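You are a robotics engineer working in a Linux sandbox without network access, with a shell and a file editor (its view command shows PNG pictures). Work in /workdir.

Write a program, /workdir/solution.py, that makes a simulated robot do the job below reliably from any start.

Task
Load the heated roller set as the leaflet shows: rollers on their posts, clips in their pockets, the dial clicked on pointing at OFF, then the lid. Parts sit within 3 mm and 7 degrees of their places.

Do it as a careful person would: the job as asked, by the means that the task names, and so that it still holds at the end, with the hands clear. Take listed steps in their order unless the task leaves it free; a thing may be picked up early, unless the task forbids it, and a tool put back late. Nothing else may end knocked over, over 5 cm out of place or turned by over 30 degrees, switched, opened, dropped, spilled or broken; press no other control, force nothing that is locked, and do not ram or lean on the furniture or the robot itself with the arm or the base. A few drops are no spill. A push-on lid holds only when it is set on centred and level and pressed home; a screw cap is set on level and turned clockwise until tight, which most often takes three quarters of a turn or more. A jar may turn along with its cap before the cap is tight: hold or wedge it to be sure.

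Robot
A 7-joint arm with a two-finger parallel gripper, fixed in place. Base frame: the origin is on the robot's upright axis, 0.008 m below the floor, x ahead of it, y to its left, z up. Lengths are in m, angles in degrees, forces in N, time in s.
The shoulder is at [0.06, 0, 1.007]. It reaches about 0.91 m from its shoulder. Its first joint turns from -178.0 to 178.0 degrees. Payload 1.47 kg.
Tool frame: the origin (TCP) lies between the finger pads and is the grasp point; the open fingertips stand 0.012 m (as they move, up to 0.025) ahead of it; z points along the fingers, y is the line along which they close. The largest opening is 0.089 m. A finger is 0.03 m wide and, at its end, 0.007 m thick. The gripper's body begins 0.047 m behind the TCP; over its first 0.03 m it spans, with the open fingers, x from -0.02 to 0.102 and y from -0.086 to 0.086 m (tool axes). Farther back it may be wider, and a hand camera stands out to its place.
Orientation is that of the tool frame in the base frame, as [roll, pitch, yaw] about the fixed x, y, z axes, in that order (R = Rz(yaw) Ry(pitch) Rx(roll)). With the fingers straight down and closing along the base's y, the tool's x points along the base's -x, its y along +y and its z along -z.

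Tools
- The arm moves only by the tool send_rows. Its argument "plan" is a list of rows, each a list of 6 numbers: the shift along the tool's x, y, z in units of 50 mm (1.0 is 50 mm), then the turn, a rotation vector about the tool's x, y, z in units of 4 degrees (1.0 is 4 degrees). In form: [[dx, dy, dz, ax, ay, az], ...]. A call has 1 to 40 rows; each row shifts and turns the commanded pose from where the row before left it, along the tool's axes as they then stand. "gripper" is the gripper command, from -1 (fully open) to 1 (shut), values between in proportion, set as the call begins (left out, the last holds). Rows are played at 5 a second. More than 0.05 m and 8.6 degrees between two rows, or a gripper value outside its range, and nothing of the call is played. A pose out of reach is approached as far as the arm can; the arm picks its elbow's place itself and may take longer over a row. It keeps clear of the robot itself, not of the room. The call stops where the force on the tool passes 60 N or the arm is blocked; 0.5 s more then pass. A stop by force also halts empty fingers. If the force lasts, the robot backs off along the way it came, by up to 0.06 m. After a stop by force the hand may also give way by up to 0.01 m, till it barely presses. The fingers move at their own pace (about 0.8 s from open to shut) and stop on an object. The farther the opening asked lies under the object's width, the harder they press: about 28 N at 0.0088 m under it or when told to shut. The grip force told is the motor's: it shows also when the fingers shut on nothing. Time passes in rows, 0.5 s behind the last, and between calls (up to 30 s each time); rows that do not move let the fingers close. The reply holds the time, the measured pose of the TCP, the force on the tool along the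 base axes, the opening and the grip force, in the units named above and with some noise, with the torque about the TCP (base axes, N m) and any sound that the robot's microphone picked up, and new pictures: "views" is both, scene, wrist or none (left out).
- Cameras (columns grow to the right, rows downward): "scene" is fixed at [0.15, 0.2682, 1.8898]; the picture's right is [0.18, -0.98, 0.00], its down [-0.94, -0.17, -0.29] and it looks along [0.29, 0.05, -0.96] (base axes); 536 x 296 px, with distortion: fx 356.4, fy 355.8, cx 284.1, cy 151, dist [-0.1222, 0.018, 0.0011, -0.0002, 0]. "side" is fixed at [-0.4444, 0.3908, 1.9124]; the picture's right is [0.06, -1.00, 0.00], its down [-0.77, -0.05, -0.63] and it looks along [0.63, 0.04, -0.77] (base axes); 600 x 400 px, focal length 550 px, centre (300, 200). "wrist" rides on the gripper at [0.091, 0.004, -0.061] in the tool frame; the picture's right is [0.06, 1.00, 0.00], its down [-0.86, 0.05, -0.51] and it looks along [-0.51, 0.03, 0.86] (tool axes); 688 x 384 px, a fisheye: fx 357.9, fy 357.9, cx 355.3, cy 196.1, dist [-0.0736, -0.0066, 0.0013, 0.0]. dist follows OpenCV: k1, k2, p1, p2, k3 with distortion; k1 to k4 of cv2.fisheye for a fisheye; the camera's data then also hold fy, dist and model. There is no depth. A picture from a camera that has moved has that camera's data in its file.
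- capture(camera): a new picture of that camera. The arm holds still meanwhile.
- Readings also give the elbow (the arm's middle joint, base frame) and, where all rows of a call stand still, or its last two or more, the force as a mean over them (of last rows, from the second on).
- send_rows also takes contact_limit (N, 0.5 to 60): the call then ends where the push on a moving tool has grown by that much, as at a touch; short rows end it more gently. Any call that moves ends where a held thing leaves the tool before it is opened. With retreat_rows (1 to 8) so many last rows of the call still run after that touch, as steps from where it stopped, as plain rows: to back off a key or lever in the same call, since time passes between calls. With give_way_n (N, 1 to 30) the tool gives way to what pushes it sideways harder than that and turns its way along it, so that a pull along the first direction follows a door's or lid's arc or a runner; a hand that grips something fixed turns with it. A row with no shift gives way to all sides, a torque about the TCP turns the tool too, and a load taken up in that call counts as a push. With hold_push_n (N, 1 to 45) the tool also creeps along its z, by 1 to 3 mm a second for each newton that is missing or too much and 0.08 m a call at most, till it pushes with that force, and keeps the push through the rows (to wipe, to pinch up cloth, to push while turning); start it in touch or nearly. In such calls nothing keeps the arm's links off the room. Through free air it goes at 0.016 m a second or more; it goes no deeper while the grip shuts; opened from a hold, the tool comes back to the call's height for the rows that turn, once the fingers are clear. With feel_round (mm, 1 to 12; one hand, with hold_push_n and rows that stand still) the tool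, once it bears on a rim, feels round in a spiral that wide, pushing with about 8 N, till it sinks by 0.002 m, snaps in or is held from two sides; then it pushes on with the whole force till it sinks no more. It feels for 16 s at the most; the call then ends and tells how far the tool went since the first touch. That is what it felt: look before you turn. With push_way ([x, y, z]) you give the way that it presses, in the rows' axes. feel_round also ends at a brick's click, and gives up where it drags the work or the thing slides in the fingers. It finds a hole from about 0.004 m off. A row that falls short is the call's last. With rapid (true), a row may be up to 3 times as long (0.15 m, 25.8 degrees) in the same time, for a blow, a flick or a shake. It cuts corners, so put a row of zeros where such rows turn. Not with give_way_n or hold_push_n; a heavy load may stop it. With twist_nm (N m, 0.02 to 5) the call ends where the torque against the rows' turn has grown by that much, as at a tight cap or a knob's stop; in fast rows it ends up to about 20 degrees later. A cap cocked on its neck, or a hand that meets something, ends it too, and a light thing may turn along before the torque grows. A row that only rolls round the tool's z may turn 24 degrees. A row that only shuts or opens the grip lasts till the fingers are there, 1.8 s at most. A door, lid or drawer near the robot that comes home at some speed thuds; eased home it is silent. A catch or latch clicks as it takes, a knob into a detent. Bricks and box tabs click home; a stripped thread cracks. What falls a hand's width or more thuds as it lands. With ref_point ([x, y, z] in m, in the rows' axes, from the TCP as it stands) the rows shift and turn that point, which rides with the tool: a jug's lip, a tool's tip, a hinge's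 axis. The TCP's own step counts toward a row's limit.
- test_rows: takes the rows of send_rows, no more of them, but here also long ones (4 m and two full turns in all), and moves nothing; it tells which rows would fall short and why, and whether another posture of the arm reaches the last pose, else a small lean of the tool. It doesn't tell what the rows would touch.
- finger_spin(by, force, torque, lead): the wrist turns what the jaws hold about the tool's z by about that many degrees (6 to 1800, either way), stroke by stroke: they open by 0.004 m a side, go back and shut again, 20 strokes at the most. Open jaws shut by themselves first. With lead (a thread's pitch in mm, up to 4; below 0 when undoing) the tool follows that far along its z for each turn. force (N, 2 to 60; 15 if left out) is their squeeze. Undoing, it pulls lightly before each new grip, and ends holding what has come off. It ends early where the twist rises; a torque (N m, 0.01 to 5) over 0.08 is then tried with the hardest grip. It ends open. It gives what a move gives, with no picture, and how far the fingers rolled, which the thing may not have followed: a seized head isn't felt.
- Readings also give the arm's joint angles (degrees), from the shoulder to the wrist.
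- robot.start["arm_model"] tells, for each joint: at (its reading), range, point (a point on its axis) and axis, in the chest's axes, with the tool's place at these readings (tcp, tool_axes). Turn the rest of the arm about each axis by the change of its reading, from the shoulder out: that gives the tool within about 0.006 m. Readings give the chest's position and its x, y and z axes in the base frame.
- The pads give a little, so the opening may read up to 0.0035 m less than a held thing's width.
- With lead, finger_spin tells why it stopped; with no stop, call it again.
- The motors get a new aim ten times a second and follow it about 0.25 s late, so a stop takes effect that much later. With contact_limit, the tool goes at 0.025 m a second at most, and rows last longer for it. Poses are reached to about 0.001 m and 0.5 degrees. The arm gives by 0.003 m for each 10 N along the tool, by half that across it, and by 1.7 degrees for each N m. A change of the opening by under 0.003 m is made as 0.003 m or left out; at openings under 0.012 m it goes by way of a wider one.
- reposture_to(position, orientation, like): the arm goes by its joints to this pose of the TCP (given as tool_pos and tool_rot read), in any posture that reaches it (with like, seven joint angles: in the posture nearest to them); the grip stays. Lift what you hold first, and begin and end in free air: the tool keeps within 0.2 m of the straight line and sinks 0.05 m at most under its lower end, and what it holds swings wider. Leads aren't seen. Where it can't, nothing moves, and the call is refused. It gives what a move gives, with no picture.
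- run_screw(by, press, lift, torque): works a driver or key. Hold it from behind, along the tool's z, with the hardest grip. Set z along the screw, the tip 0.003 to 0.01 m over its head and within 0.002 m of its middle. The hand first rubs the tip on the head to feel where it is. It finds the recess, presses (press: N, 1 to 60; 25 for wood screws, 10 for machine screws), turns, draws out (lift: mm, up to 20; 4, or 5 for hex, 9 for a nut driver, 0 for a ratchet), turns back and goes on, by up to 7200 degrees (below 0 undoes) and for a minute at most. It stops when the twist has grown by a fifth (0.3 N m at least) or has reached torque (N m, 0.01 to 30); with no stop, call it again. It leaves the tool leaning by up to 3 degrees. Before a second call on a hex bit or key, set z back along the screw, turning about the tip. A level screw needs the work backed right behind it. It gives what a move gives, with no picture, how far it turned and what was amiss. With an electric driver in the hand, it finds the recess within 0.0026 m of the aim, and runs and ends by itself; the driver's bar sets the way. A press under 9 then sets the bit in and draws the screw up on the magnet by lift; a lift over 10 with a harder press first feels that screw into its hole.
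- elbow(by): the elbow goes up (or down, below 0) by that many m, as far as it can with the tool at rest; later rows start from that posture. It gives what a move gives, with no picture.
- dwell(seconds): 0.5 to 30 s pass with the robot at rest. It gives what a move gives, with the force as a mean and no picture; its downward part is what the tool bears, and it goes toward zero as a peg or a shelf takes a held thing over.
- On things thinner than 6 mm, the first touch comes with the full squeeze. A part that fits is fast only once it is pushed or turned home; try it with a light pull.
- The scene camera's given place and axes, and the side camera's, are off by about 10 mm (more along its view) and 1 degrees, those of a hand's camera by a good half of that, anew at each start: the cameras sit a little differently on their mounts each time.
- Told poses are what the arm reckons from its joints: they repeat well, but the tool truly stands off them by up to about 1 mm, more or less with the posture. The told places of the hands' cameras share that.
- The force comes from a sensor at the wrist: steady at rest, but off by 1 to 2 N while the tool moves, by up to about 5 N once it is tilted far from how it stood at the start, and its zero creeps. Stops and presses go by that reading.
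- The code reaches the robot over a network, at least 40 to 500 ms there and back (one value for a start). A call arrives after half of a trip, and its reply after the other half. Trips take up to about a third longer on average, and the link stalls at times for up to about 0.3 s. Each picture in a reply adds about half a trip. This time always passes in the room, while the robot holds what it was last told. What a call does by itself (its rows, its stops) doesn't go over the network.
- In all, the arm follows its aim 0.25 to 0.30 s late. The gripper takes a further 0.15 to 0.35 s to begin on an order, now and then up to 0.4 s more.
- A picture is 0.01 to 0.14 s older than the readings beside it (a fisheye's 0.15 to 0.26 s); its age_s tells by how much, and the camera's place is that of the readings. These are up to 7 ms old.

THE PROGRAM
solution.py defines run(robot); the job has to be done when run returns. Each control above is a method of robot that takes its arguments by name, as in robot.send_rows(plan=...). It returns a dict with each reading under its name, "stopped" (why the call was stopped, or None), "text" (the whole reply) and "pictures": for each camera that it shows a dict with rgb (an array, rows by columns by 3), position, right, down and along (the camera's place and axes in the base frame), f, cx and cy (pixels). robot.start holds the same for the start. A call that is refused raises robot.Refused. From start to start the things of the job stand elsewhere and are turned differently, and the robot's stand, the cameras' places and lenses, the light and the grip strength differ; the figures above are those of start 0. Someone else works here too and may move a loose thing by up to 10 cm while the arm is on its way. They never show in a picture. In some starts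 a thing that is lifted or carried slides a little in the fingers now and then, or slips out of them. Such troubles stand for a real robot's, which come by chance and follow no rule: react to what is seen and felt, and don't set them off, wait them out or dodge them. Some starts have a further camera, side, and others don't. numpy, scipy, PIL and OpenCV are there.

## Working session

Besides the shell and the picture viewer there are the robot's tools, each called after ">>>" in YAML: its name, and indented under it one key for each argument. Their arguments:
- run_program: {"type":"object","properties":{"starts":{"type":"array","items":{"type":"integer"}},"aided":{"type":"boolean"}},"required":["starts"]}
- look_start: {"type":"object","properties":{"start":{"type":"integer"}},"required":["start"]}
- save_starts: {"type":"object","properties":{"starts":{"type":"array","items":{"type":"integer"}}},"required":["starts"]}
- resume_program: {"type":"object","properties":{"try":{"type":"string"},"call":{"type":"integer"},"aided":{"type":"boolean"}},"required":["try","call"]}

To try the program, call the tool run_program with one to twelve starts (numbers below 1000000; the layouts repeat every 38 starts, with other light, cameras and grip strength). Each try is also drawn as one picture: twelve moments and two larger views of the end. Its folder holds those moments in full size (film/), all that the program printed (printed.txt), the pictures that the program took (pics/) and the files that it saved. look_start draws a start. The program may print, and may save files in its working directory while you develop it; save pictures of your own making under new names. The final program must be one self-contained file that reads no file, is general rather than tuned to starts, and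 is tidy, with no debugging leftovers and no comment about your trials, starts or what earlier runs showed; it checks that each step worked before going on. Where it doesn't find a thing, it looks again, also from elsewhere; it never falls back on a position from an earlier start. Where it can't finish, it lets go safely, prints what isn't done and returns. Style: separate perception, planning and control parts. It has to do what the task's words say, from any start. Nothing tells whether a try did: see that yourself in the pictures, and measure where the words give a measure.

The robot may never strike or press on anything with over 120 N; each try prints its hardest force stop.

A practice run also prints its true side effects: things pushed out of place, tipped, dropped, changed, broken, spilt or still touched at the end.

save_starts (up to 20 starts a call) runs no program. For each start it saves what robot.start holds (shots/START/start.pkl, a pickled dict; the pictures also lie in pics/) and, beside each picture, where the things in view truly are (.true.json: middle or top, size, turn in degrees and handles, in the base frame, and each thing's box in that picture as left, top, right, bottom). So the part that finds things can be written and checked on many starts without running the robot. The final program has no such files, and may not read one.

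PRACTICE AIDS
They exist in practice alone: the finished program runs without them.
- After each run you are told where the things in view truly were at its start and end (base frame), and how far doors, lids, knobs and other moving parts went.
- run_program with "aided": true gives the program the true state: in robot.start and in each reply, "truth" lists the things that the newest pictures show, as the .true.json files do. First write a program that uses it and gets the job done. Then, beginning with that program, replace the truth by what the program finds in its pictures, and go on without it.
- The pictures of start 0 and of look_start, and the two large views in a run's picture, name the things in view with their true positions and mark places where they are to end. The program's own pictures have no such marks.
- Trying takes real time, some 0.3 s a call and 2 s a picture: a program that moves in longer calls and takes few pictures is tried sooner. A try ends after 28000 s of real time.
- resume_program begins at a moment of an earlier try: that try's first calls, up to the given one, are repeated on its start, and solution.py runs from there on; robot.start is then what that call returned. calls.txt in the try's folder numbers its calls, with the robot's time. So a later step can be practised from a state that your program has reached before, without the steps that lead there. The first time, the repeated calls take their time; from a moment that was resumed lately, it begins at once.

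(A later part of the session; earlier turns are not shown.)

```bash
cd /workdir && cat src/25_world.py
```

```text
@dataclass(eq=False)
class Part:
    """`seen_from`: the camera's distance when the pose was measured (0: seen from all sides)."""
    kind: Kind
    pose: np.ndarray
    seen_from: float = 1.0
    seat: int = None

    @property
    def middle(self):
        return apply(self.pose, self.kind.middle)

    @property
    def upright(self):
        return self.pose[2, 2] > 0.97

    @property
    def bodies(self):
        return [apply(self.pose, corners) for corners in self.kind.hull]

    def distance(self, point):
        return self.kind.bulk.at(self.pose).distance(point[None])[0]


def is_sure(kind, fit):
    return fit.support > {"clip": 0.5, "dial": 0.55, "lid": 0.55}.get(kind.name, 0.65)


def best_fit(fits):
    return max(fits, key=lambda fit: fit.support)


def long_way(places):
    """The heading along which some places spread most."""
    return heading(np.linalg.eigh(np.cov(places[:, :2].T))[1][:, 1])


def inside_by(outline, point):
    return cv2.pointPolygonTest(outline[:, :2].astype(np.float32), tuple(map(float, point[:2])), True)


def fit_pointer(view, kind, place, blockers):
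    """Turns the dial's pose about its axis to where the red pointer shows."""
    yaws, along = np.arange(0, 360, 5), np.linspace(0.3, 0.85, 8) * kind.girth
    spokes = np.array([np.outer(along, toward(yaw)) for yaw in yaws]) + kind.height * Z
    redness = pick(view.redness, view.project(apply(place, spokes))).mean(axis=1)
    place = place @ pose(turn(Z, yaws[gaussian_filter1d(redness, 1, mode="wrap").argmax()]))
    fit = fit_shape([view], kind.shape, place, Freedom.of(place, x=1, y=1, yaw=10), blockers)
    fit.support *= 0.5 + 0.5 * ramp(redness.max() - np.median(redness), 0.03, 0.08)
    return fit


def fit_tilt(views, kind, place, blockers):
    """Refines the lid's pose, first sideways and then in height and tilt."""
    fit = Fit(place)
    for ranges in (dict(x=6, y=6), dict(x=1.5, y=1.5, z=4, roll=2, pitch=1.2, yaw=0.8)):
        fit = fit_shape(views, kind.shape, fit.pose, Freedom.of(fit.pose, **ranges), blockers, 0.3)
    return fit


def right_way_up(views, kind, place, blockers):
    """A round part's pose, turned over if the views put its red mark at the other end."""
    total = 0.0
    for view, end in itertools.product(views, (1, -1)):
        face = np.vstack([disc(size, kind.height * (end > 0), sides=16) for size in (0.002, 0.006)])
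        face = apply(place, face)
        facing_share = end * unit(view.eye - face[0]) @ place[:3, 2]
        if facing_share > 0.2 and view.shows(face, blockers).mean() > 0.8:
            total += end * facing_share * (pick(view.maps["red"], view.project(face)).max() - 0.2)
    return kind.flipped(place) if total < 0 else place


class Sighting:
    """Finds the parts that stand on the table in one picture."""

    def __init__(self, view, kit, table, worktop, known):
        """`known`: the corners of convex bodies that are in the picture and are no loose parts."""
        self.view, self.kit, self.table, self.worktop = view, kit, table, worktop
        self.blockers = Solids.around(known)
        self.hidden = view.silhouette(known + view.finger_pieces, grow=3)
        self.hidden |= ~view.frames(np.stack(np.meshgrid(*map(np.arange, view.size)), axis=-1))
        self.unexplained = view.silhouette([worktop], grow=-2) & ~self.hidden

    def explain(self, part):
        self.unexplained &= ~self.view.silhouette(part.bodies, grow=3)
        if part.kind.name != "lid":
            self.blockers = Solids.joined([self.blockers, part.kind.bulk.at(part.pose)])

    def share_shown(self, kind, place):
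        """How much of a part is in sight; of the lid, its handle and half of it are as good as all."""
        whole, core = (self.view.shows(apply(place, points[::len(points) // 40 + 1]), self.blockers).mean()
                       for points in (kind.skin, kind.core))
        return min(2 * whole, 1.5 * core) if kind.name == "lid" else whole

    def filling(self, kind, place):
        """Which share of what is in sight of a part has its colour."""
        view, points = self.view, apply(place, kind.core)
        pixels = view.project(points[view.shows(points, self.blockers)])
        match = np.maximum(*(pick(view.maps[name], pixels) for name in (PAINTS[kind.paint][0], "red")))
        return match.sum() / max(len(match), 3)

    def fit(self, kind, guess, spread=8.0, swivel=18.0):
        """Fits a resting part near a guess. The support tells how sure the finding is."""
        view, round_on_end = self.view, kind.is_round and abs(guess[2, 2]) > 0.9
        freedom = Freedom.of(pose(position=apply(guess, kind.middle)), x=spread, y=spread,
                             yaw=0 if round_on_end else swivel)
        fit = fit_shape([view], kind.shape, guess, freedom, self.blockers)
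        if fit.support < 0.3 or self.share_shown(kind, fit.pose) < 0.5:
            return Fit(guess)
        if kind.name == "dial" and guess[2, 2] > 0.9:
            fit = fit_pointer(view, kind, fit.pose, self.blockers)
        elif kind.name in ROLLER_RADII and length(guess[:3, 3] - view.eye) < 0.25:
            fit.pose = right_way_up([view], kind, fit.pose, self.blockers)
        fit.support *= ramp(self.filling(kind, fit.pose), 0.2, 0.65)
        fit.support *= ramp(inside_by(self.worktop, apply(fit.pose, kind.middle)), -0.004, 0)
        return fit

    def fit_patch(self, kind, pixels):
        """The best fit of an upright part to a patch of pixels."""
        places, fits = self.view.on_level(pixels, self.table + kind.height / 2), []
        for yaw in long_way(places) + np.arange(0, 1 if kind.is_round else 180, 30):
            fits.append(self.fit(kind, kind.resting(turn(Z, yaw), places.mean(axis=0), self.table), 12.0))
            covered = self.view.silhouette(kind.hull, fits[-1].pose, 1)
            fits[-1].support *= 0.7 + 0.3 * covered[pixels[:, 1], pixels[:, 0]].mean()
        return best_fit(fits)

    def spot(self, pixels):
        return self.view.on_level(pixels.mean(axis=0), self.table + 0.02)

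    def leftovers(self, name, least=250, most=9000):
        """Unexplained patches of a colour whose area on the table (in square mm) is in range."""
        for pixels in patches(opened((self.view.maps[name] > 0.5) & self.unexplained, 5), 40):
            area = len(pixels) / (self.view.pixels_per_metre(self.spot(pixels)) * MM) ** 2
            if length(self.spot(pixels) - self.view.eye) < 0.7 and least < area < most:
                yield pixels

    def lids(self):
        kind = self.kit.kinds["lid"]
        for pixels in self.leftovers("dark", 800):
            places = self.view.on_level(pixels, self.table + (HANDLE_TOP - 9) * self.kit.mm)
            guess = kind.resting(turn(Z, long_way(places)), places.mean(axis=0), self.table)
            yield kind, self.fit(kind, guess, 8.0, 8.0)

    def dotted_rollers(self):
        view = self.view
        dots = [p.mean(axis=0) for p in patches((view.maps["red"] > 0.45) & ~self.hidden, 3)]
        tops = [view.on_level(dot, self.table + ROLLER_HEIGHT * self.kit.mm) for dot in dots]
        for top in sorted(tops, key=lambda top: length(top - view.eye)):
            around = view.project(top + disc(0.008, 0, sides=8))
            for kind in (self.kit.kinds[name] for name in ROLLER_RADII):
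                if (pick(view.maps[kind.paint], around).mean() > 0.5
                        and self.blockers.distance(top[None] - 0.01 * Z)[0] > 0.004):
                    yield kind, self.fit(kind, kind.resting(np.eye(3), top, self.table), 5.0)

    def patch_parts(self, name, kinds):
        for pixels in self.leftovers(name):
            yield max(((kind, self.fit_patch(kind, pixels)) for kind in kinds),
                      key=lambda pair: pair[1].support)

    def new_parts(self, wanted, mirages):
        """Upright parts of the wanted kinds that nothing explains yet."""
        kinds = [self.kit.kinds[name] for name in ORDER if name in wanted]
        pale = [kind for kind in kinds if kind.name in ("clip", "dial")]
        sources = [self.dotted_rollers()] + [self.lids()] * ("lid" in wanted)
        sources += [self.patch_parts(k.paint, [k]) for k in kinds if k.name in ROLLER_RADII]
        sources += [self.patch_parts("neutral", pale) for _ in range(2 * bool(pale))]
        for kind, fit in itertools.chain(*sources):
            part = Part(kind, fit.pose, length(fit.pose[:3, 3] - self.view.eye))
            if any(m.kind is kind and length(m.middle - part.middle) < 0.03 for m in mirages):
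                fit.support -= 0.25
            if is_sure(kind, fit) and self.blockers.distance(part.middle[None])[0] > 0.006:
                trace("new", kind.name, part.middle, fit.support)
                self.explain(part)
                yield part


class Inspection:
    """Finds a part that lies any way up, from close views of one place from several sides."""

    CELL = 0.004

    def __init__(self, views, middle, half, table, known):
        """`known`: the corners of all other bodies, the heater's case first."""
        self.views, self.table, self.known = views, table, Solids.around(known)
        self.over_case = [view.silhouette(known[:1], grow=2) for view in views]
        steps, heights = np.arange(-half, half, self.CELL), np.arange(0.002, 0.17, self.CELL)
        self.cells = (np.stack(np.meshgrid(steps, steps, heights, indexing="ij"), axis=-1)
                      + (*middle[:2], table))

    def votes(self, kind):
        """For each cell, how far the views show the kind's colour there (1) or not (below 0)."""
        name, matches = PAINTS[kind.paint][0], []
        for view, over_case in zip(self.views, self.over_case):
            colour = np.where(over_case & (name == "neutral"), view.maps["pale"], view.maps[name])
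            colour = cv2.morphologyEx(colour, cv2.MORPH_CLOSE, round_kernel(15))
            pixels = view.project(self.cells)
            matches.append(pick(colour, pixels) * view.frames(pixels))
        matches = np.array(matches).reshape(len(self.views), -1)
        likely = ((matches > 0.5).sum(axis=0) > 1).reshape(self.cells.shape[:3])
        index = np.flatnonzero(binary_dilation(likely, iterations=3))
        votes = np.full(likely.size, -1.0)
        for some in np.array_split(index, len(index) // 3000 + 1) if len(index) else []:
            points = self.cells.reshape(-1, 3)[some]
            shown = np.array([view.shows(points, self.known) for view in self.views])
            vote = (shown * (2.5 * matches[:, some] - 1.5)).sum(axis=0) / (shown.sum(axis=0) + 1)
            votes[some] = np.where(self.known.distance(points) > 0, np.maximum(vote, -1), -1)
        return votes.reshape(likely.shape)

    def guesses(self, kind, count=12):
        """The poses, each turned another way, that best fill the cells of the kind's colour."""
        votes = self.votes(kind)
        spots = self.cells.reshape(-1, 3)[np.argsort(-gaussian_filter(votes, 1.5), axis=None)[:250]]
        step, found = 15 if kind.is_round else 30, []
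        for tilt in range(0, 181, step):
            on_end = tilt in (0, 180)
            for side, half in itertools.product(range(0, 1 if kind.is_round or on_end else 180, step),
                                                (0,) if on_end else (0, 180)):
                yaws = half + np.arange(0, 1 if kind.is_round and on_end else 180, 15)
                rotations = np.array([turn(Z, yaw) @ turn(toward(side), tilt) for yaw in yaws])
                points = spots[:, None, None] + (kind.core - kind.middle) @ rotations.transpose(0, 2, 1)
                cells = np.moveaxis((points - self.cells[0, 0, 0]) / self.CELL, -1, 0)
                scores = map_coordinates(votes, cells, order=0, mode="grid-constant", cval=-1).mean(axis=2)
                i, j = np.unravel_index(scores.argmax(), scores.shape)
                found.append((scores.max() + 0.1 * (tilt % 90 == side % 90 == 0),
                              pose(rotations[j], spots[i] - rotations[j] @ kind.middle)))
        found.sort(key=lambda pair: -pair[0])
        return [place for score, place in found[:count] if score > 0]

    def settled(self, kind, fit):
        """The fit laid flat on the table, if it is nearly so."""
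        rotation, middle = fit.pose[:3, :3], apply(fit.pose, kind.middle)
        up = max((rotation @ up for up in kind.rests_toward(rotation[2])), key=lambda up: up[2])
        place = kind.resting(swing(up, Z) @ rotation, middle, self.table)
        if angle_between(up, Z) > 10 or length(apply(place, kind.middle) - middle) > 0.005:
            return fit
        freedom = Freedom.of(pose(position=middle), x=3, y=3, yaw=6)
        flat = fit_shape(self.views, kind.shape, place, freedom, self.known, 0.15)
        flat.support += 0.08
        return best_fit([fit, flat])

    def find(self, kind):
        fits = [Fit(np.eye(4))]
        for guess in self.guesses(kind):
            freedom = Freedom.of(guess @ pose(position=kind.middle), x=5, y=5, z=5, roll=15, pitch=15,
                                 yaw=0 if kind.is_round else 15)
            fits.append(self.settled(kind, fit_shape(self.views, kind.shape, guess, freedom, self.known, 0.15)))
        fit = best_fit(fits)
        if kind.is_round and fit.support:
            fit.pose = right_way_up(self.views, kind, fit.pose, self.known)
        return fit


class World:
    """What the pictures so far tell about the table and the things on it."""

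    def __init__(self):
        self.mount_error, self.table_hue = np.eye(4), None
        self.kit, self.table = Kit(0.975), ARM_FOOT
        self.heater = self.leaflet = self.leaflet_skin = self.worktop = None
        self.parts, self.hints, self.mirages = [], [], []

    @property
    def seated(self):
        return [part for part in self.parts if part.seat is not None]

    @property
    def loaded(self):
        return [(part.kind.name, part.seat) for part in self.seated]

    @property
    def deck(self):
        return apply(self.heater, DECK * self.kit.mm * Z)

    def loose(self, name=None):
        return [p for p in self.parts if p.seat is None and name in (None, p.kind.name)]

    def free_seats(self, name):
        return [n for n in range(len(self.kit.kinds[name].seats)) if (name, n) not in self.loaded]

    def missing(self):
        return [name for name in ORDER if len(self.loose(name)) < len(self.free_seats(name))]

    def forget(self, *parts):
        self.parts = [part for part in self.parts if part not in parts]

    def refute(self, *parts):
        """Forgets parts that are not as they seemed; one picture will hardly bring them back."""
        self.forget(*parts)
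        self.mirages += parts

    def view(self, picture, tool, gap):
        return View(picture, tool, gap, self.mount_error, self.table_hue)

    def fixed_bodies(self):
        bodies = [apply(self.heater, c) for c in self.kit.heater().corners] + [self.leaflet]
        return bodies + [body for part in self.seated for body in part.bodies]

    def obstacles(self, but=()):
        """Points on the surfaces of all things that stand on the table."""
        return np.vstack([apply(self.heater, self.kit.heater_skin), self.leaflet_skin]
                         + [apply(p.pose, p.kind.skin) for p in self.parts if p not in but])

    def screens(self, held=None, but=None):
        """The bodies of the parts that may hide something."""
        bodies = [part.bodies[-1] for part in self.parts + [held] if part not in (None, but)]
        return Solids.around(bodies + [self.leaflet])

    def measure(self, fits, views):
        """Takes the camera's mounting, the table's height and the set's size from the heater:
        first from the given fits, then from all views that show it."""
        for _ in range(2):
            fits = [fit for fit in fits if fit.support > 0.6]
            if len(fits) < 4:
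                raise Setback("the heater did not show well enough")
            start = pose(turn(Z, heading(fits[0].pose[:3, 0])), fits[0].pose[:3, 3])
            mount_error, heater, size, miss = calibrate(fits, start)
            if miss > 0.7 or not 0.8 < size < 1.2:
                raise Setback("the views of the heater do not agree")
            self.mount_error, self.heater, self.table = mount_error, heater, heater[2, 3]
            self.kit = Kit(self.kit.scale * size)
            for view in views:
                view.pose = view.told @ mount_error
            freedom = Freedom.of(heater, x=12, y=12, z=4, yaw=1.5)
            fits = (fit_shape([view], self.kit.heater(), heater, freedom) for view in views)

    def chart(self, views):
        """Finds the table's outline and the leaflet. Returns whether the leaflet was found."""
        self.worktop, self.leaflet = map_table(views, self.heater)
        if self.leaflet is not None:
            self.leaflet_skin = skin([self.leaflet], 0.01)
            self.leaflet_skin += 0.003 * unit(self.leaflet_skin - self.leaflet.mean(axis=0))
        return self.leaflet is not None

    def move_heater(self, fitted, anchor):
        """Adopts a fitted heater pose, made level about a point of the heater."""
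        rotation = turn(Z, heading(fitted[:3, 0]))
        heater = pose(rotation, (*(apply(fitted, anchor) - rotation @ anchor)[:2], self.table))
        for part in self.seated:
            part.pose = heater @ inverse(self.heater) @ part.pose
        self.heater = heater

    def follow_heater(self, view, anchor, held=None):
        """Measures the heater anew, most exactly at `anchor`. Returns the fitted pose or None."""
        shape, screens = self.kit.heater(self.loaded), self.screens(held)

        def refined(guess):
            for ranges in (dict(x=7, y=7, yaw=3), dict(x=1.5, y=1.5, z=2, roll=0.3, pitch=0.3, yaw=0.7)):
                freedom = Freedom.of(guess @ pose(position=anchor), **ranges)
                result = fit_shape([view], shape, guess, freedom, screens)
                guess = result.pose
            return result

        fit = refined(self.heater)
        if fit.support < 0.65:
            found = find_heater(view, self.kit, self.table, self.loaded, screens,
                                held.bodies[-1:] if held else (), self.heater)
            fit = best_fit([fit, refined(found.pose)])
        trace("heater", view, fit, self.heater)
        if fit.support < 0.5:
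            return None
        self.move_heater(fit.pose, anchor)
        return fit.pose

    def recheck(self, sighting):
        """Measures the known loose parts anew. Returns those that show, and those that should."""
        view, shown, doubtful = sighting.view, [], []
        for part in sorted(self.loose(), key=lambda p: length(p.middle - view.eye)):
            distance = length(part.middle - view.eye)
            if distance < 0.7 and sighting.share_shown(part.kind, part.pose) > 0.6:
                fit = sighting.fit(part.kind, part.pose)
                if part.seen_from == 1.0:
                    trace("pick", view, fit, part.pose)
                if not is_sure(part.kind, fit):
                    doubtful.append(part)
                    continue
                if distance < 1.2 * part.seen_from or length(fit.pose[:3, 3] - part.pose[:3, 3]) > 0.006:
                    part.pose, part.seen_from = fit.pose, distance
                shown.append(part)
            sighting.explain(part)
        self.forget(*(part for part in doubtful if length(part.middle - view.eye) < 0.55
                      and sighting.filling(part.kind, part.pose) < 0.3))
        return shown, doubtful

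    def sighting(self, view):
        return Sighting(view, self.kit, self.table, self.worktop, self.fixed_bodies())

    def notice(self, view):
        """Brings the loose parts up to date with a picture and returns those that it shows.
        Places where something has the colour of a missing part are added to the hints."""
        sighting = self.sighting(view)
        shown, doubtful = self.recheck(sighting)
        for new in sighting.new_parts(self.missing() + [p.kind.name for p in doubtful], self.mirages):
            rivals = [p for p in self.loose()
                      if p.distance(new.middle) < 0.008 or p.kind.name == new.kind.name == "lid"]
            if all(p in doubtful and (p.kind is new.kind or new.seen_from < p.seen_from) for p in rivals):
                self.forget(*rivals, *(p for p in self.loose() if new.distance(p.middle) < 0))
                self.parts.append(new)
                shown.append(new)
        for colour in {PAINTS[self.kit.kinds[name].paint][0] for name in self.missing()}:
            self.hints += [sighting.spot(pixels) for pixels in sighting.leftovers(colour, 200, 6000)]
        return shown

    def locate(self, views, middle, half):
        """Takes stock within `half` of a point: finds the parts there, however they lie."""
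        shown = [part for view in views for part in self.recheck(self.sighting(view))[0]]
        self.forget(*(part for part in self.loose() if part.kind.name != "lid" and shown.count(part) < 2
                      and length((part.middle - middle)[:2]) < half - 0.03))
        for view in views:
            self.adopt_seated(view, middle, half)
        if self.missing() == ["lid"] and not self.loose():
            self.locate_lid(views)
        for _ in range(4):
            known = self.fixed_bodies() + [body for part in self.loose() for body in part.bodies]
            inspection = Inspection(views, middle, half, self.table, known)
            kinds = [self.kit.kinds[name] for name in self.missing() if name != "lid"]
            kind, fit = max(((kind, inspection.find(kind)) for kind in kinds),
                            key=lambda pair: pair[1].support, default=(None, Fit(None)))
            if kind:
                trace("locate", kind.name, apply(fit.pose, kind.middle), fit.pose[2, :3], fit.support)
            if fit.support < 0.62:
                return
            self.parts.append(Part(kind, fit.pose, 0.0, self.seat_of(kind, fit.pose)))

    def locate_lid(self, views):
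        """Finds the lid where it lies on the heater, whether it is seated or not."""
        kind = self.kit.kinds["lid"]
        guess = shifted(self.heater @ kind.seats[0], 0.006 * Z)
        freedom = Freedom.of(guess @ pose(position=kind.middle), x=18, y=18, z=8, roll=7, pitch=4, yaw=7)
        fit = fit_tilt(views, kind, fit_shape(views, kind.shape, guess, freedom).pose, self.screens())
        trace("locate", kind.name, apply(fit.pose, kind.middle), fit.pose[2, :3], fit.support)
        if is_sure(kind, fit):
            self.parts.append(Part(kind, fit.pose, 0.0, self.seat_of(kind, fit.pose)))

    def adopt_seated(self, view, middle, half):
        """Finds missing parts that sit in seats near a point which were thought to be free."""
        for kind in (self.kit.kinds[name] for name in self.missing() if name != "lid"):
            for seat in self.free_seats(kind.name):
                part = Part(kind, self.heater @ kind.seats[seat], seat=seat)
                if length((part.middle - middle)[:2]) < half and self.fit_seated(view, part, part.pose):
                    self.parts.append(part)

    def confirm_seated(self, view, parts):
        """Those of some seated parts that a picture shows sitting well."""
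        anchor = apply(inverse(self.heater), np.mean([part.middle for part in parts], axis=0))
        fitted = self.follow_heater(view, anchor)
        return [part for part in parts if fitted is not None
                and self.fit_seated(view, part, fitted @ inverse(self.heater) @ part.pose)]

    def seat_of(self, kind, place):
        """The number of the free seat that a part in this pose sits in, or None."""
        for seat in self.free_seats(kind.name):
            if sits_well(kind, inverse(self.heater @ kind.seats[seat]) @ place):
                return seat
        return None

    def fit_held(self, view, held):
        """Where the held part truly is between the fingers, or None if it does not show."""
        shape, screens = held.kind.shape, self.screens()
        frame, roll = view.tool @ pose(position=0.014 * Z), 4 * (held.kind.name == "clip")
        freedom = Freedom.of(frame, x=3, y=2, z=3, pitch=3, roll=roll)
        fit = fit_shape([view], shape, held.pose, freedom, screens, 0.5)
        trace("held", view, fit, held.pose)
        if fit.support < 0.9:
            wide = Freedom.of(frame, x=8, z=8, pitch=20, roll=3 * roll)
            rough = [fit_shape([view], shape, shifted(held.pose, -drop * Z), wide, screens, 0.5)
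                     for drop in (0, 0.007, 0.014)]
            slid = best_fit(fit_shape([view], shape, r.pose, freedom, screens, 0.5) for r in rough)
            trace("slid", view, slid, held.pose)
            fit = slid if slid.support > fit.support + 0.06 else fit
        if fit.support < 0.78:
            return None
        if held.kind.name == "dial" and held.upright:
            pointed = fit_pointer(view, held.kind, fit.pose, screens)
            trace("pointed", view, pointed, fit.pose)
            fit = pointed if is_sure(held.kind, pointed) else fit
        return fit.pose

    def fit_seated(self, view, part, place):
        """Whether a picture shows the part sitting well at its place on the heater."""
        kind = part.kind
        case = Solids(self.kit.heater().solids.planes[:2]).at(self.heater)
        screens = Solids.joined([self.screens(but=part), case])
        freedom = Freedom.of(place, x=7, y=7, yaw=0 if kind.is_round else 8)
        fit = fit_shape([view], kind.shape, place, freedom, screens, 0.3)
        if kind.name == "dial":
            fit = fit_pointer(view, kind, fit.pose, screens)
        elif kind.name == "lid":
            fit = fit_tilt([view], kind, fit.pose, screens)
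        trace("seated", view, fit, place)
        least = 0.6 if kind.name == "lid" else 0.7
        return fit.support > least and sits_well(kind, inverse(place) @ fit.pose)


def sits_well(kind, offset):
    """Whether a part whose pose in the frame of its seat is `offset` counts as seated."""
    spin = min(abs(wrap(heading(offset[:3, 0]) - spin)) for spin in kind.spins)
    shift = apply(offset, kind.middle) - kind.middle
    tilt = angle_between(offset[:3, 2], Z)
    return (length(shift[:2]) < 0.0028 and abs(shift[2]) < 0.004 and tilt < (0.6 if kind.name == "lid" else 6)
            and (spin < 5 or kind.name in ROLLER_RADII))
```

```bash
cd /workdir && cat src/30_reach.py src/35_plan.py
```

```text
# ======================================================================================
# Planning
# ======================================================================================

SHOULDER = np.array([0.06, 0.0, 1.007])
ARM_FOOT = SHOULDER[2] - 0.267
UPPER_ARM, FOREARM = 0.2977, 0.3512
UPPER_BEND, FOREARM_BEND = 10.16, 12.75
WRIST_BACK, WRIST_ASIDE = 0.2468, 0.076
FULL_GAP = 0.089
FINGERS_DOWN = turn(X, 180)


def bearing(point):
    return heading(np.asarray(point)[:2] - SHOULDER[:2])


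def radius(point):
    return length(np.asarray(point)[:2] - SHOULDER[:2])


def polar(angle, distance, height):
    return np.append((SHOULDER + toward(angle) * distance)[:2], height)


def hand_axes(yaw, lean=0.0):
    """Fingers down with the camera's side toward `yaw`, then leaned toward that side."""
    return turn(Z, yaw) @ FINGERS_DOWN @ turn(Y, lean)


def posture(tool):
    """Joint angles with the elbow straight up, and the distance from shoulder to wrist."""
    along, flange = tool[:3, 2], tool[:3, 3] - WRIST_BACK * tool[:3, 2] - SHOULDER
    forearm = toward(heading(flange))
    for _ in range(4):
        aside = unit(forearm - (forearm @ along) * along)
        wrist = flange - WRIST_ASIDE * aside
        span = length(wrist)
        rise = np.degrees(np.arcsin(wrist[2] / span))
        upper, lower = (
            np.degrees(np.arccos(np.clip((span ** 2 + a ** 2 - b ** 2) / (2 * span * a), -1, 1)))
            for a, b in ((UPPER_ARM, FOREARM), (FOREARM, UPPER_ARM)))
        out = toward(heading(wrist))
        across = np.cross(Z, out)
        forearm = turn(across, lower + FOREARM_BEND - rise) @ out
    hinge = np.cross(aside, along)
    joints = (heading(wrist), 90 - rise - upper - UPPER_BEND, 0.0,
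              upper + lower + UPPER_BEND + FOREARM_BEND,
              heading([across @ hinge, np.cross(across, hinge) @ forearm]),
              angle_between(forearm, along),
              heading([aside @ tool[:3, 0], -aside @ tool[:3, 1]]))
    return np.array(joints), span


def interpolate(start, end, pace):
    """Poses from start to end that go round the robot and never wind the wrist past its stop."""
    def split(p):
        lean = swing(-Z, p[:3, 2])
        spin = wrap(heading(lean.T @ p[:3, 0]) - bearing(p[:3, 3]))
        return np.array([bearing(p[:3, 3]), radius(p[:3, 3]), p[2, 3], spin,
                         *rotation_vector(lean)])

    def blend(share):
        c = a + (b - a) * share
        straight = start[:3, 3] + (end[:3, 3] - start[:3, 3]) * share
        return pose(turn(c[4:], 1.0) @ hand_axes(c[0] + c[3]),
                    polar(*c[:3]) if far else straight)

    a, b = split(start), split(end)
    far = length(end[:2, 3] - start[:2, 3]) > 0.1
    if abs(b[3] - a[3]) > 345:
        b[3] = a[3] + wrap(b[3] - a[3])
    trial = [blend(share) for share in np.linspace(0, 1, 9)]
    steps = [inverse(p) @ q for p, q in zip(trial, trial[1:])]
    rows = 8 * max(max(length(s[:3, 3]) / pace, length(rotation_vector(s[:3, :3])) / 7.5)
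                   for s in steps)
    return [blend(share) for share in np.linspace(0, 1, int(rows) + 2)[1:]]


SPAN_LIMIT = 0.638
CRUISE = 0.128  # above the table, clear of everything but the leaflet
LOOKOUT = ARM_FOOT + 0.38  # a height that is clear of the leaflet, too
LEANS = (0, 10, -10, 20, -20, 30, -30, 40, -40, 50, -50, 60)


@functools.cache
def hand_body(gap_mm, first=0):
    pieces = hand_pieces(gap_mm * MM)[first:]
    return Solids.around(pieces), np.vstack(pieces)


def strain(tool):
    """How awkward a pose is for the arm: 0 is easy, inf cannot be taken."""
    joints, span = posture(tool)
    if not 0.17 < span < SPAN_LIMIT or abs(joints[6]) > 150 or abs(joints[4]) > 100 or joints[5] < 10:
        return np.inf
    return (abs(joints[6]) / 200 + 1.5 * ramp(abs(joints[6]), 115, 150) + 2 * ramp(span, 0.62, 0.64)
            + ramp(-joints[5], -25, -10))


def within_reach(tool, span=SPAN_LIMIT + 0.003):
    """The pose, drawn toward the robot as far as the arm's length demands."""
    for _ in range(3):
        excess = posture(tool)[1] - span
        if excess <= 0:
            break
        tool = shifted(tool, -toward(bearing(tool[:3, 3])) * excess * 1.05)
    return tool


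def is_near(a, b, distance, angle):
    step = inverse(a) @ b
    return bool(length(step[:3, 3]) < distance and length(rotation_vector(step[:3, :3])) < angle)


def station(angle, distance):
    """A pose high over the table from which the camera looks down."""
    return pose(hand_axes(angle, np.interp(distance, (0.42, 0.62), (20, 30))),
                polar(angle, distance, LOOKOUT))


def station_over(point):
    return station(bearing(point), np.clip(radius(point) - 0.06, 0.36, 0.66))


def facing(camera, point, yaw, lean, distance):
    """The pose from which the camera (given in the tool frame) looks at a point."""
    axes = hand_axes(yaw, lean)
    return pose(axes, point - axes @ apply(camera, distance * Z))


def up_along_pads(line):
    """The steepest direction between finger pads that close along a line."""
    return unit(Z - line[2] * line)


@dataclass
class Hold:
    """A part in the fingers; `inside` is its pose in the tool frame."""
    kind: Kind
    grip: Grip
    inside: np.ndarray
    play: float = 0.016
    seat_tries: int = 0

    @property
    def pick_gap(self):
        return min(FULL_GAP, self.grip.width + self.play)

    @property
    def release_gap(self):
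        return min(FULL_GAP, self.grip.width + (0.004 if self.kind.name == "clip" else 0.007))

    def part(self, tool):
        return Part(self.kind, tool @ self.inside)

    def tool(self, place):
        return place @ inverse(self.inside)

    def standoff(self, place):
        """The pose over a part from which the fingers go down around it."""
        tool, top = self.tool(place), apply(place, self.kind.corners)[:, 2].max()
        tips = apply(tool, np.vstack(hand_pieces(self.pick_gap)[:2]))[:, 2].min()
        return shifted(tool, up_along_pads(tool[:3, 1]) * (top + 0.018 - tips))


@dataclass
class Goal:
    """Where a held part is to go: a seat (with the pose in the heater's frame) or the table."""
    place: np.ndarray
    seat: int = None
    cost: float = 0.0


class Planner:
    """Chooses grasps, places and ways that the arm can take and that keep clear of all else."""

    def __init__(self, world, kind=None, part=None):
        """Plans for moving a part of a kind. The fingers fit between seated clips."""
        clips = [p for p in world.seated if p.kind is kind and kind.name == "clip"]
        self.world, self.points = world, world.obstacles(but=[part, *clips])

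    def clearance(self, tool, gap, hold=None):
        """The least distance from the hand, and from what it holds, to other things."""
        body, corners = hand_body(round(gap / MM))
        if hold:
            body = Solids.joined([body, hold.kind.bulk.at(hold.inside)])
            corners = np.vstack([corners, apply(hold.inside, hold.kind.corners)])
        corners = apply(tool, corners)
        low, high = corners.min(axis=0) - 0.02, corners.max(axis=0) + 0.02
        near = self.points[((self.points > low) & (self.points < high)).all(axis=1)]
        return body.at(tool).distance(near).min(initial=0.02) if len(near) else 0.02

    @staticmethod
    def lowest(tool, gap, hold=None):
        corners = hand_body(round(gap / MM))[1]
        if hold:
            corners = np.vstack([corners, apply(hold.inside, hold.kind.corners)])
        return apply(tool, corners)[:, 2].min()

    def tightness(self, tool, gap, least, wanted):
        room = self.clearance(tool, gap)
        return np.inf if room < least else 4 * ramp(-room, -wanted, -least) ** 2

    @staticmethod
    def closing_lines(part, grip):
        axis = part.pose[:3, 2]
        if grip.axis is None and abs(axis[2]) > 0.8:
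            yaws = bearing(part.middle) + np.arange(0, 360, 15)
            return [unit(np.cross(axis, toward(yaw))) for yaw in yaws]
        line = unit(np.cross(Z, axis)) if grip.axis is None else part.pose[:3, :3] @ grip.axis
        return [line, -line] if abs(line[2]) < 0.72 else []

    def grasps(self, part, grip):
        """Ways to take a grip on a part as it lies, each with a cost for how unusual it is."""
        floor = part.pose[2, 3] + grip.floor if part.upright else self.world.table
        centre, palm = apply(part.pose, grip.height * Z), hand_body(round(grip.width / MM), 4)[0]
        for line, lean in itertools.product(self.closing_lines(part, grip), LEANS):
            down = -up_along_pads(line)
            axes = np.array([np.cross(line, down), line, down]).T @ turn(Y, lean)
            for aside in (0.0, 0.006, -0.006, 0.011, -0.011):
                tool = pose(axes, centre - axes @ (aside, 0, finger_reach(grip.width)))
                depth = min(grip.depth, (floor + 0.002 - self.lowest(tool, grip.width)) / axes[2, 2])
                inside = inverse(tool @ pose(position=depth * Z)) @ part.pose
                if depth > 0.002 and palm.distance(apply(inside, part.kind.corners)).min() > 0.002:
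                    yield (abs(lean) / 15 + 150 * abs(aside) + 1 - depth / grip.depth + 3 * abs(line[2]),
                           Hold(part.kind, grip, inside))

    def pick_cost(self, part, hold, shunned):
        """Rates a grasp for reach and room; narrows the fingers' play where room is short."""
        tool = hold.tool(part.pose)
        cost = max(strain(tool), strain(shifted(tool, 0.06 * Z)))
        for hold.play, extra in ((0.016, 0.0), (0.007, 2.0)) if cost < np.inf else ():
            extra += self.tightness(tool, hold.pick_gap, 0.0015, 0.012)
            if extra < np.inf:
                return cost + extra + 5 * sum(is_near(tool, other, 0.015, 25) for other in shunned)
        return np.inf

    def picks(self, part, grips, shunned):
        """The grasps that the arm can take, with their costs, best first."""
        order = itertools.count()
        queue = [(cost + 0.2 * rank, next(order), False, hold) for rank, grip in enumerate(grips)
                 for cost, hold in self.grasps(part, grip)]
        heapq.heapify(queue)
        while queue and queue[0][0] < np.inf:
            cost, number, rated, hold = heapq.heappop(queue)
            if rated:
                yield cost, hold
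            else:
                heapq.heappush(queue, (cost + self.pick_cost(part, hold, shunned), number, True, hold))

    def place_cost(self, hold, place, budget=np.inf):
        tool = hold.tool(place)
        cost = angle_between(tool[:3, 2], -Z) / 30
        if cost >= min(budget, 2.1) or self.lowest(tool, hold.grip.width) < self.world.table + 0.001:
            return np.inf
        cost += max(strain(tool), strain(shifted(tool, (hold.kind.mouth + 0.02) * Z)))
        if cost >= budget:
            return np.inf
        return cost + self.tightness(shifted(tool, 0.004 * Z), hold.release_gap, 0.0, 0.004)

    def seat_for(self, hold, budget=np.inf):
        """The best free seat for a part held this way, or None."""
        best, kind = None, hold.kind
        for seat, spin in itertools.product(self.world.free_seats(kind.name), kind.spins):
            place = kind.seats[seat] @ pose(turn(Z, spin))
            cost = self.place_cost(hold, self.world.heater @ place, budget)
            if cost < budget:
                best, budget = Goal(place, seat, cost), cost
        return best

    def free_spots(self, kind, near):
        """Roomy places on the table within easy reach."""
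        spots = []
        for angle, distance in itertools.product(np.arange(-70, 71, 3), np.arange(0.4, 0.69, 0.02)):
            spot = polar(bearing(self.world.deck) + angle, distance, self.world.table)
            edge = inside_by(self.world.worktop, spot)
            if edge > 0.05:
                room = min(length(self.points[::3, :2] - spot[:2]).min(), edge - 0.02) - kind.girth
                cost = length(spot - near) + 2 * max(0, distance - 0.6) - 12 * min(room, 0.07)
                spots.append((cost, spot))
        return [spot for _, spot in sorted(spots, key=lambda pair: pair[0])[:40:5]]

    def stopover_for(self, hold, spots, budget=np.inf):
        """The best way to set a held part down on the table, as nearly upright as can be."""
        best, kind, world = None, hold.kind, self.world
        for up, (rank, spot) in itertools.product(kind.rests_toward(-hold.inside[2]), enumerate(spots)):
            least = 6 * (1 - up[2]) + rank / 2
            for spin in range(0, 360, 20) if least < budget else ():
                place = kind.resting(turn(Z, spin) @ swing(up, Z), spot, world.table)
                cost = least + self.place_cost(hold, place, budget - least)
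                if (cost < budget and kind.bulk.at(place).distance(self.points).min() > 0.012
                        and min(inside_by(world.worktop, c) for c in apply(place, kind.corners)) > 0):
                    best, budget = Goal(place, None, cost), cost
        return best

    def transfer(self, part, direct, shunned):
        """The cheapest (cost, hold) that takes a part to a seat, or else to a stopover."""
        kind, best, tried = part.kind, (np.inf, None), set()
        spots = [] if direct else self.free_spots(kind, part.middle)
        for cost, hold in self.picks(part, kind.grips[:1] if direct else kind.grips, shunned):
            if cost >= best[0] - 0.2 or direct and cost > 9:
                break
            form = hold.inside[:3, 2:] if kind.name in ROLLER_RADII else hold.inside
            form = (form.round(4) + 0.0).tobytes()
            if form not in tried:
                tried.add(form)
                budget = best[0] - cost
                goal = self.seat_for(hold, budget) if direct else self.stopover_for(hold, spots, budget)
                if goal:
                    hold.seat_tries = 2 * direct
                    best = cost + goal.cost, hold
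        return best

    def raised(self, tool, height, gap, hold=None):
        return shifted(tool, Z * max(0.0, self.world.table + height - self.lowest(tool, gap, hold)))

    def route(self, start, end, gap, hold=None):
        """Poses, one for each row, that rise from start and cross over all things to above end."""
        def drawn_in(tool, by):
            return shifted(tool, -np.clip(radius(tool[:3, 3]) - 0.33, 0, by) * toward(bearing(tool[:3, 3])))

        best = -np.inf, None
        for height, inward in ((CRUISE, 0), (CRUISE + 0.07, 0), (CRUISE, 0.1), (0.22, 0.12), (0.33, 0.1)):
            first, last = (self.raised(tool, height, gap, hold) for tool in (start, end))
            stops = [first, drawn_in(first, inward), drawn_in(last, inward), last]
            across = [within_reach(p) for a, b in zip(stops, stops[1:]) if not np.allclose(a, b)
                      for p in interpolate(a, b, 0.03 if hold else 0.04)]
            room = min([self.clearance(p, gap, hold) for p in across], default=0.02)
            if room > best[0]:
                over = self.raised(end, CRUISE - 0.014, gap, hold)
                up, down = ([within_reach(p) for p in interpolate(*ends, 0.02)]
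                            for ends in ((start, first), (last, over)))
                best = room, up + up[-1:] + across + across[-1:] + down
            if room > 0.012:
                break
        if best[0] < 0.002:
            raise Setback("no free way was found")
        return best[1]

    def vantages(self, camera, spot, count=4):
        """Poses from which the camera sees a spot from as different sides as it can."""
        options, leaflet = [], Solids.around([self.world.leaflet])
        for yaw, lean in itertools.product(range(-140, 141, 20), (0, 15, 30, 45)):
            tool = self.raised(facing(camera, spot, bearing(spot) + yaw, lean, 0.25), CRUISE, FULL_GAP)
            tool = within_reach(tool, SPAN_LIMIT - 0.005)
            eye = tool @ camera
            if (strain(tool) < np.inf and angle_between(spot - eye[:3, 3], eye[:3, 2]) < 18
                    and leaflet.entries(eye[:3, 3], spot[None]).min() > 0.8
                    and self.clearance(tool, FULL_GAP) > 0.015):
                options.append((tool, unit(spot - eye[:3, 3])))
        sights = np.array([sight for _, sight in options]).reshape(-1, 3)
        chosen, apart = set(), 2 - sights[:, 2]
        while len(chosen) < min(count, len(options)):
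            chosen.add(apart.argmax())
            apart = np.minimum(apart, length(sights - sights[apart.argmax()]))
        return [options[number][0] for number in sorted(chosen)]

    def press_pose(self, part):
        """The pose in which the tips of the shut fingers stand on a part."""
        top = apply(part.pose, (part.kind.height + finger_reach(0.0)) * Z)
        return min((pose(hand_axes(yaw), top) for yaw in range(0, 360, 15)),
                   key=lambda tool: strain(tool) + self.tightness(tool, 0.0, 0.0, 0.015))


def next_pick(world, name, shunned):
    """The part to take next and how to hold it: one of the named kind for its seat, or for a
    stopover on the table, or else a part that is in the way. `shunned` grasps have failed."""
    parts = sorted(world.loose(name), key=lambda p: (not p.upright, -radius(p.middle)))
    in_the_way = [p for p in world.loose() if p.kind.name != name
                  and any(p.distance(part.middle) < 0.05 for part in parts)]
    for candidates, direct in ((parts, True), (parts, False), (in_the_way, False)):
        best = np.inf, None, None
        for part in candidates:
            if best[0] > 4:
                cost, hold = Planner(world, part.kind, part).transfer(part, direct, shunned)
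                best = min(best, (cost, part, hold), key=lambda option: option[0])
        if best[1]:
            trace("choose", name, best[0], best[1].middle, direct)
            return best[1:]
    return None, None
```

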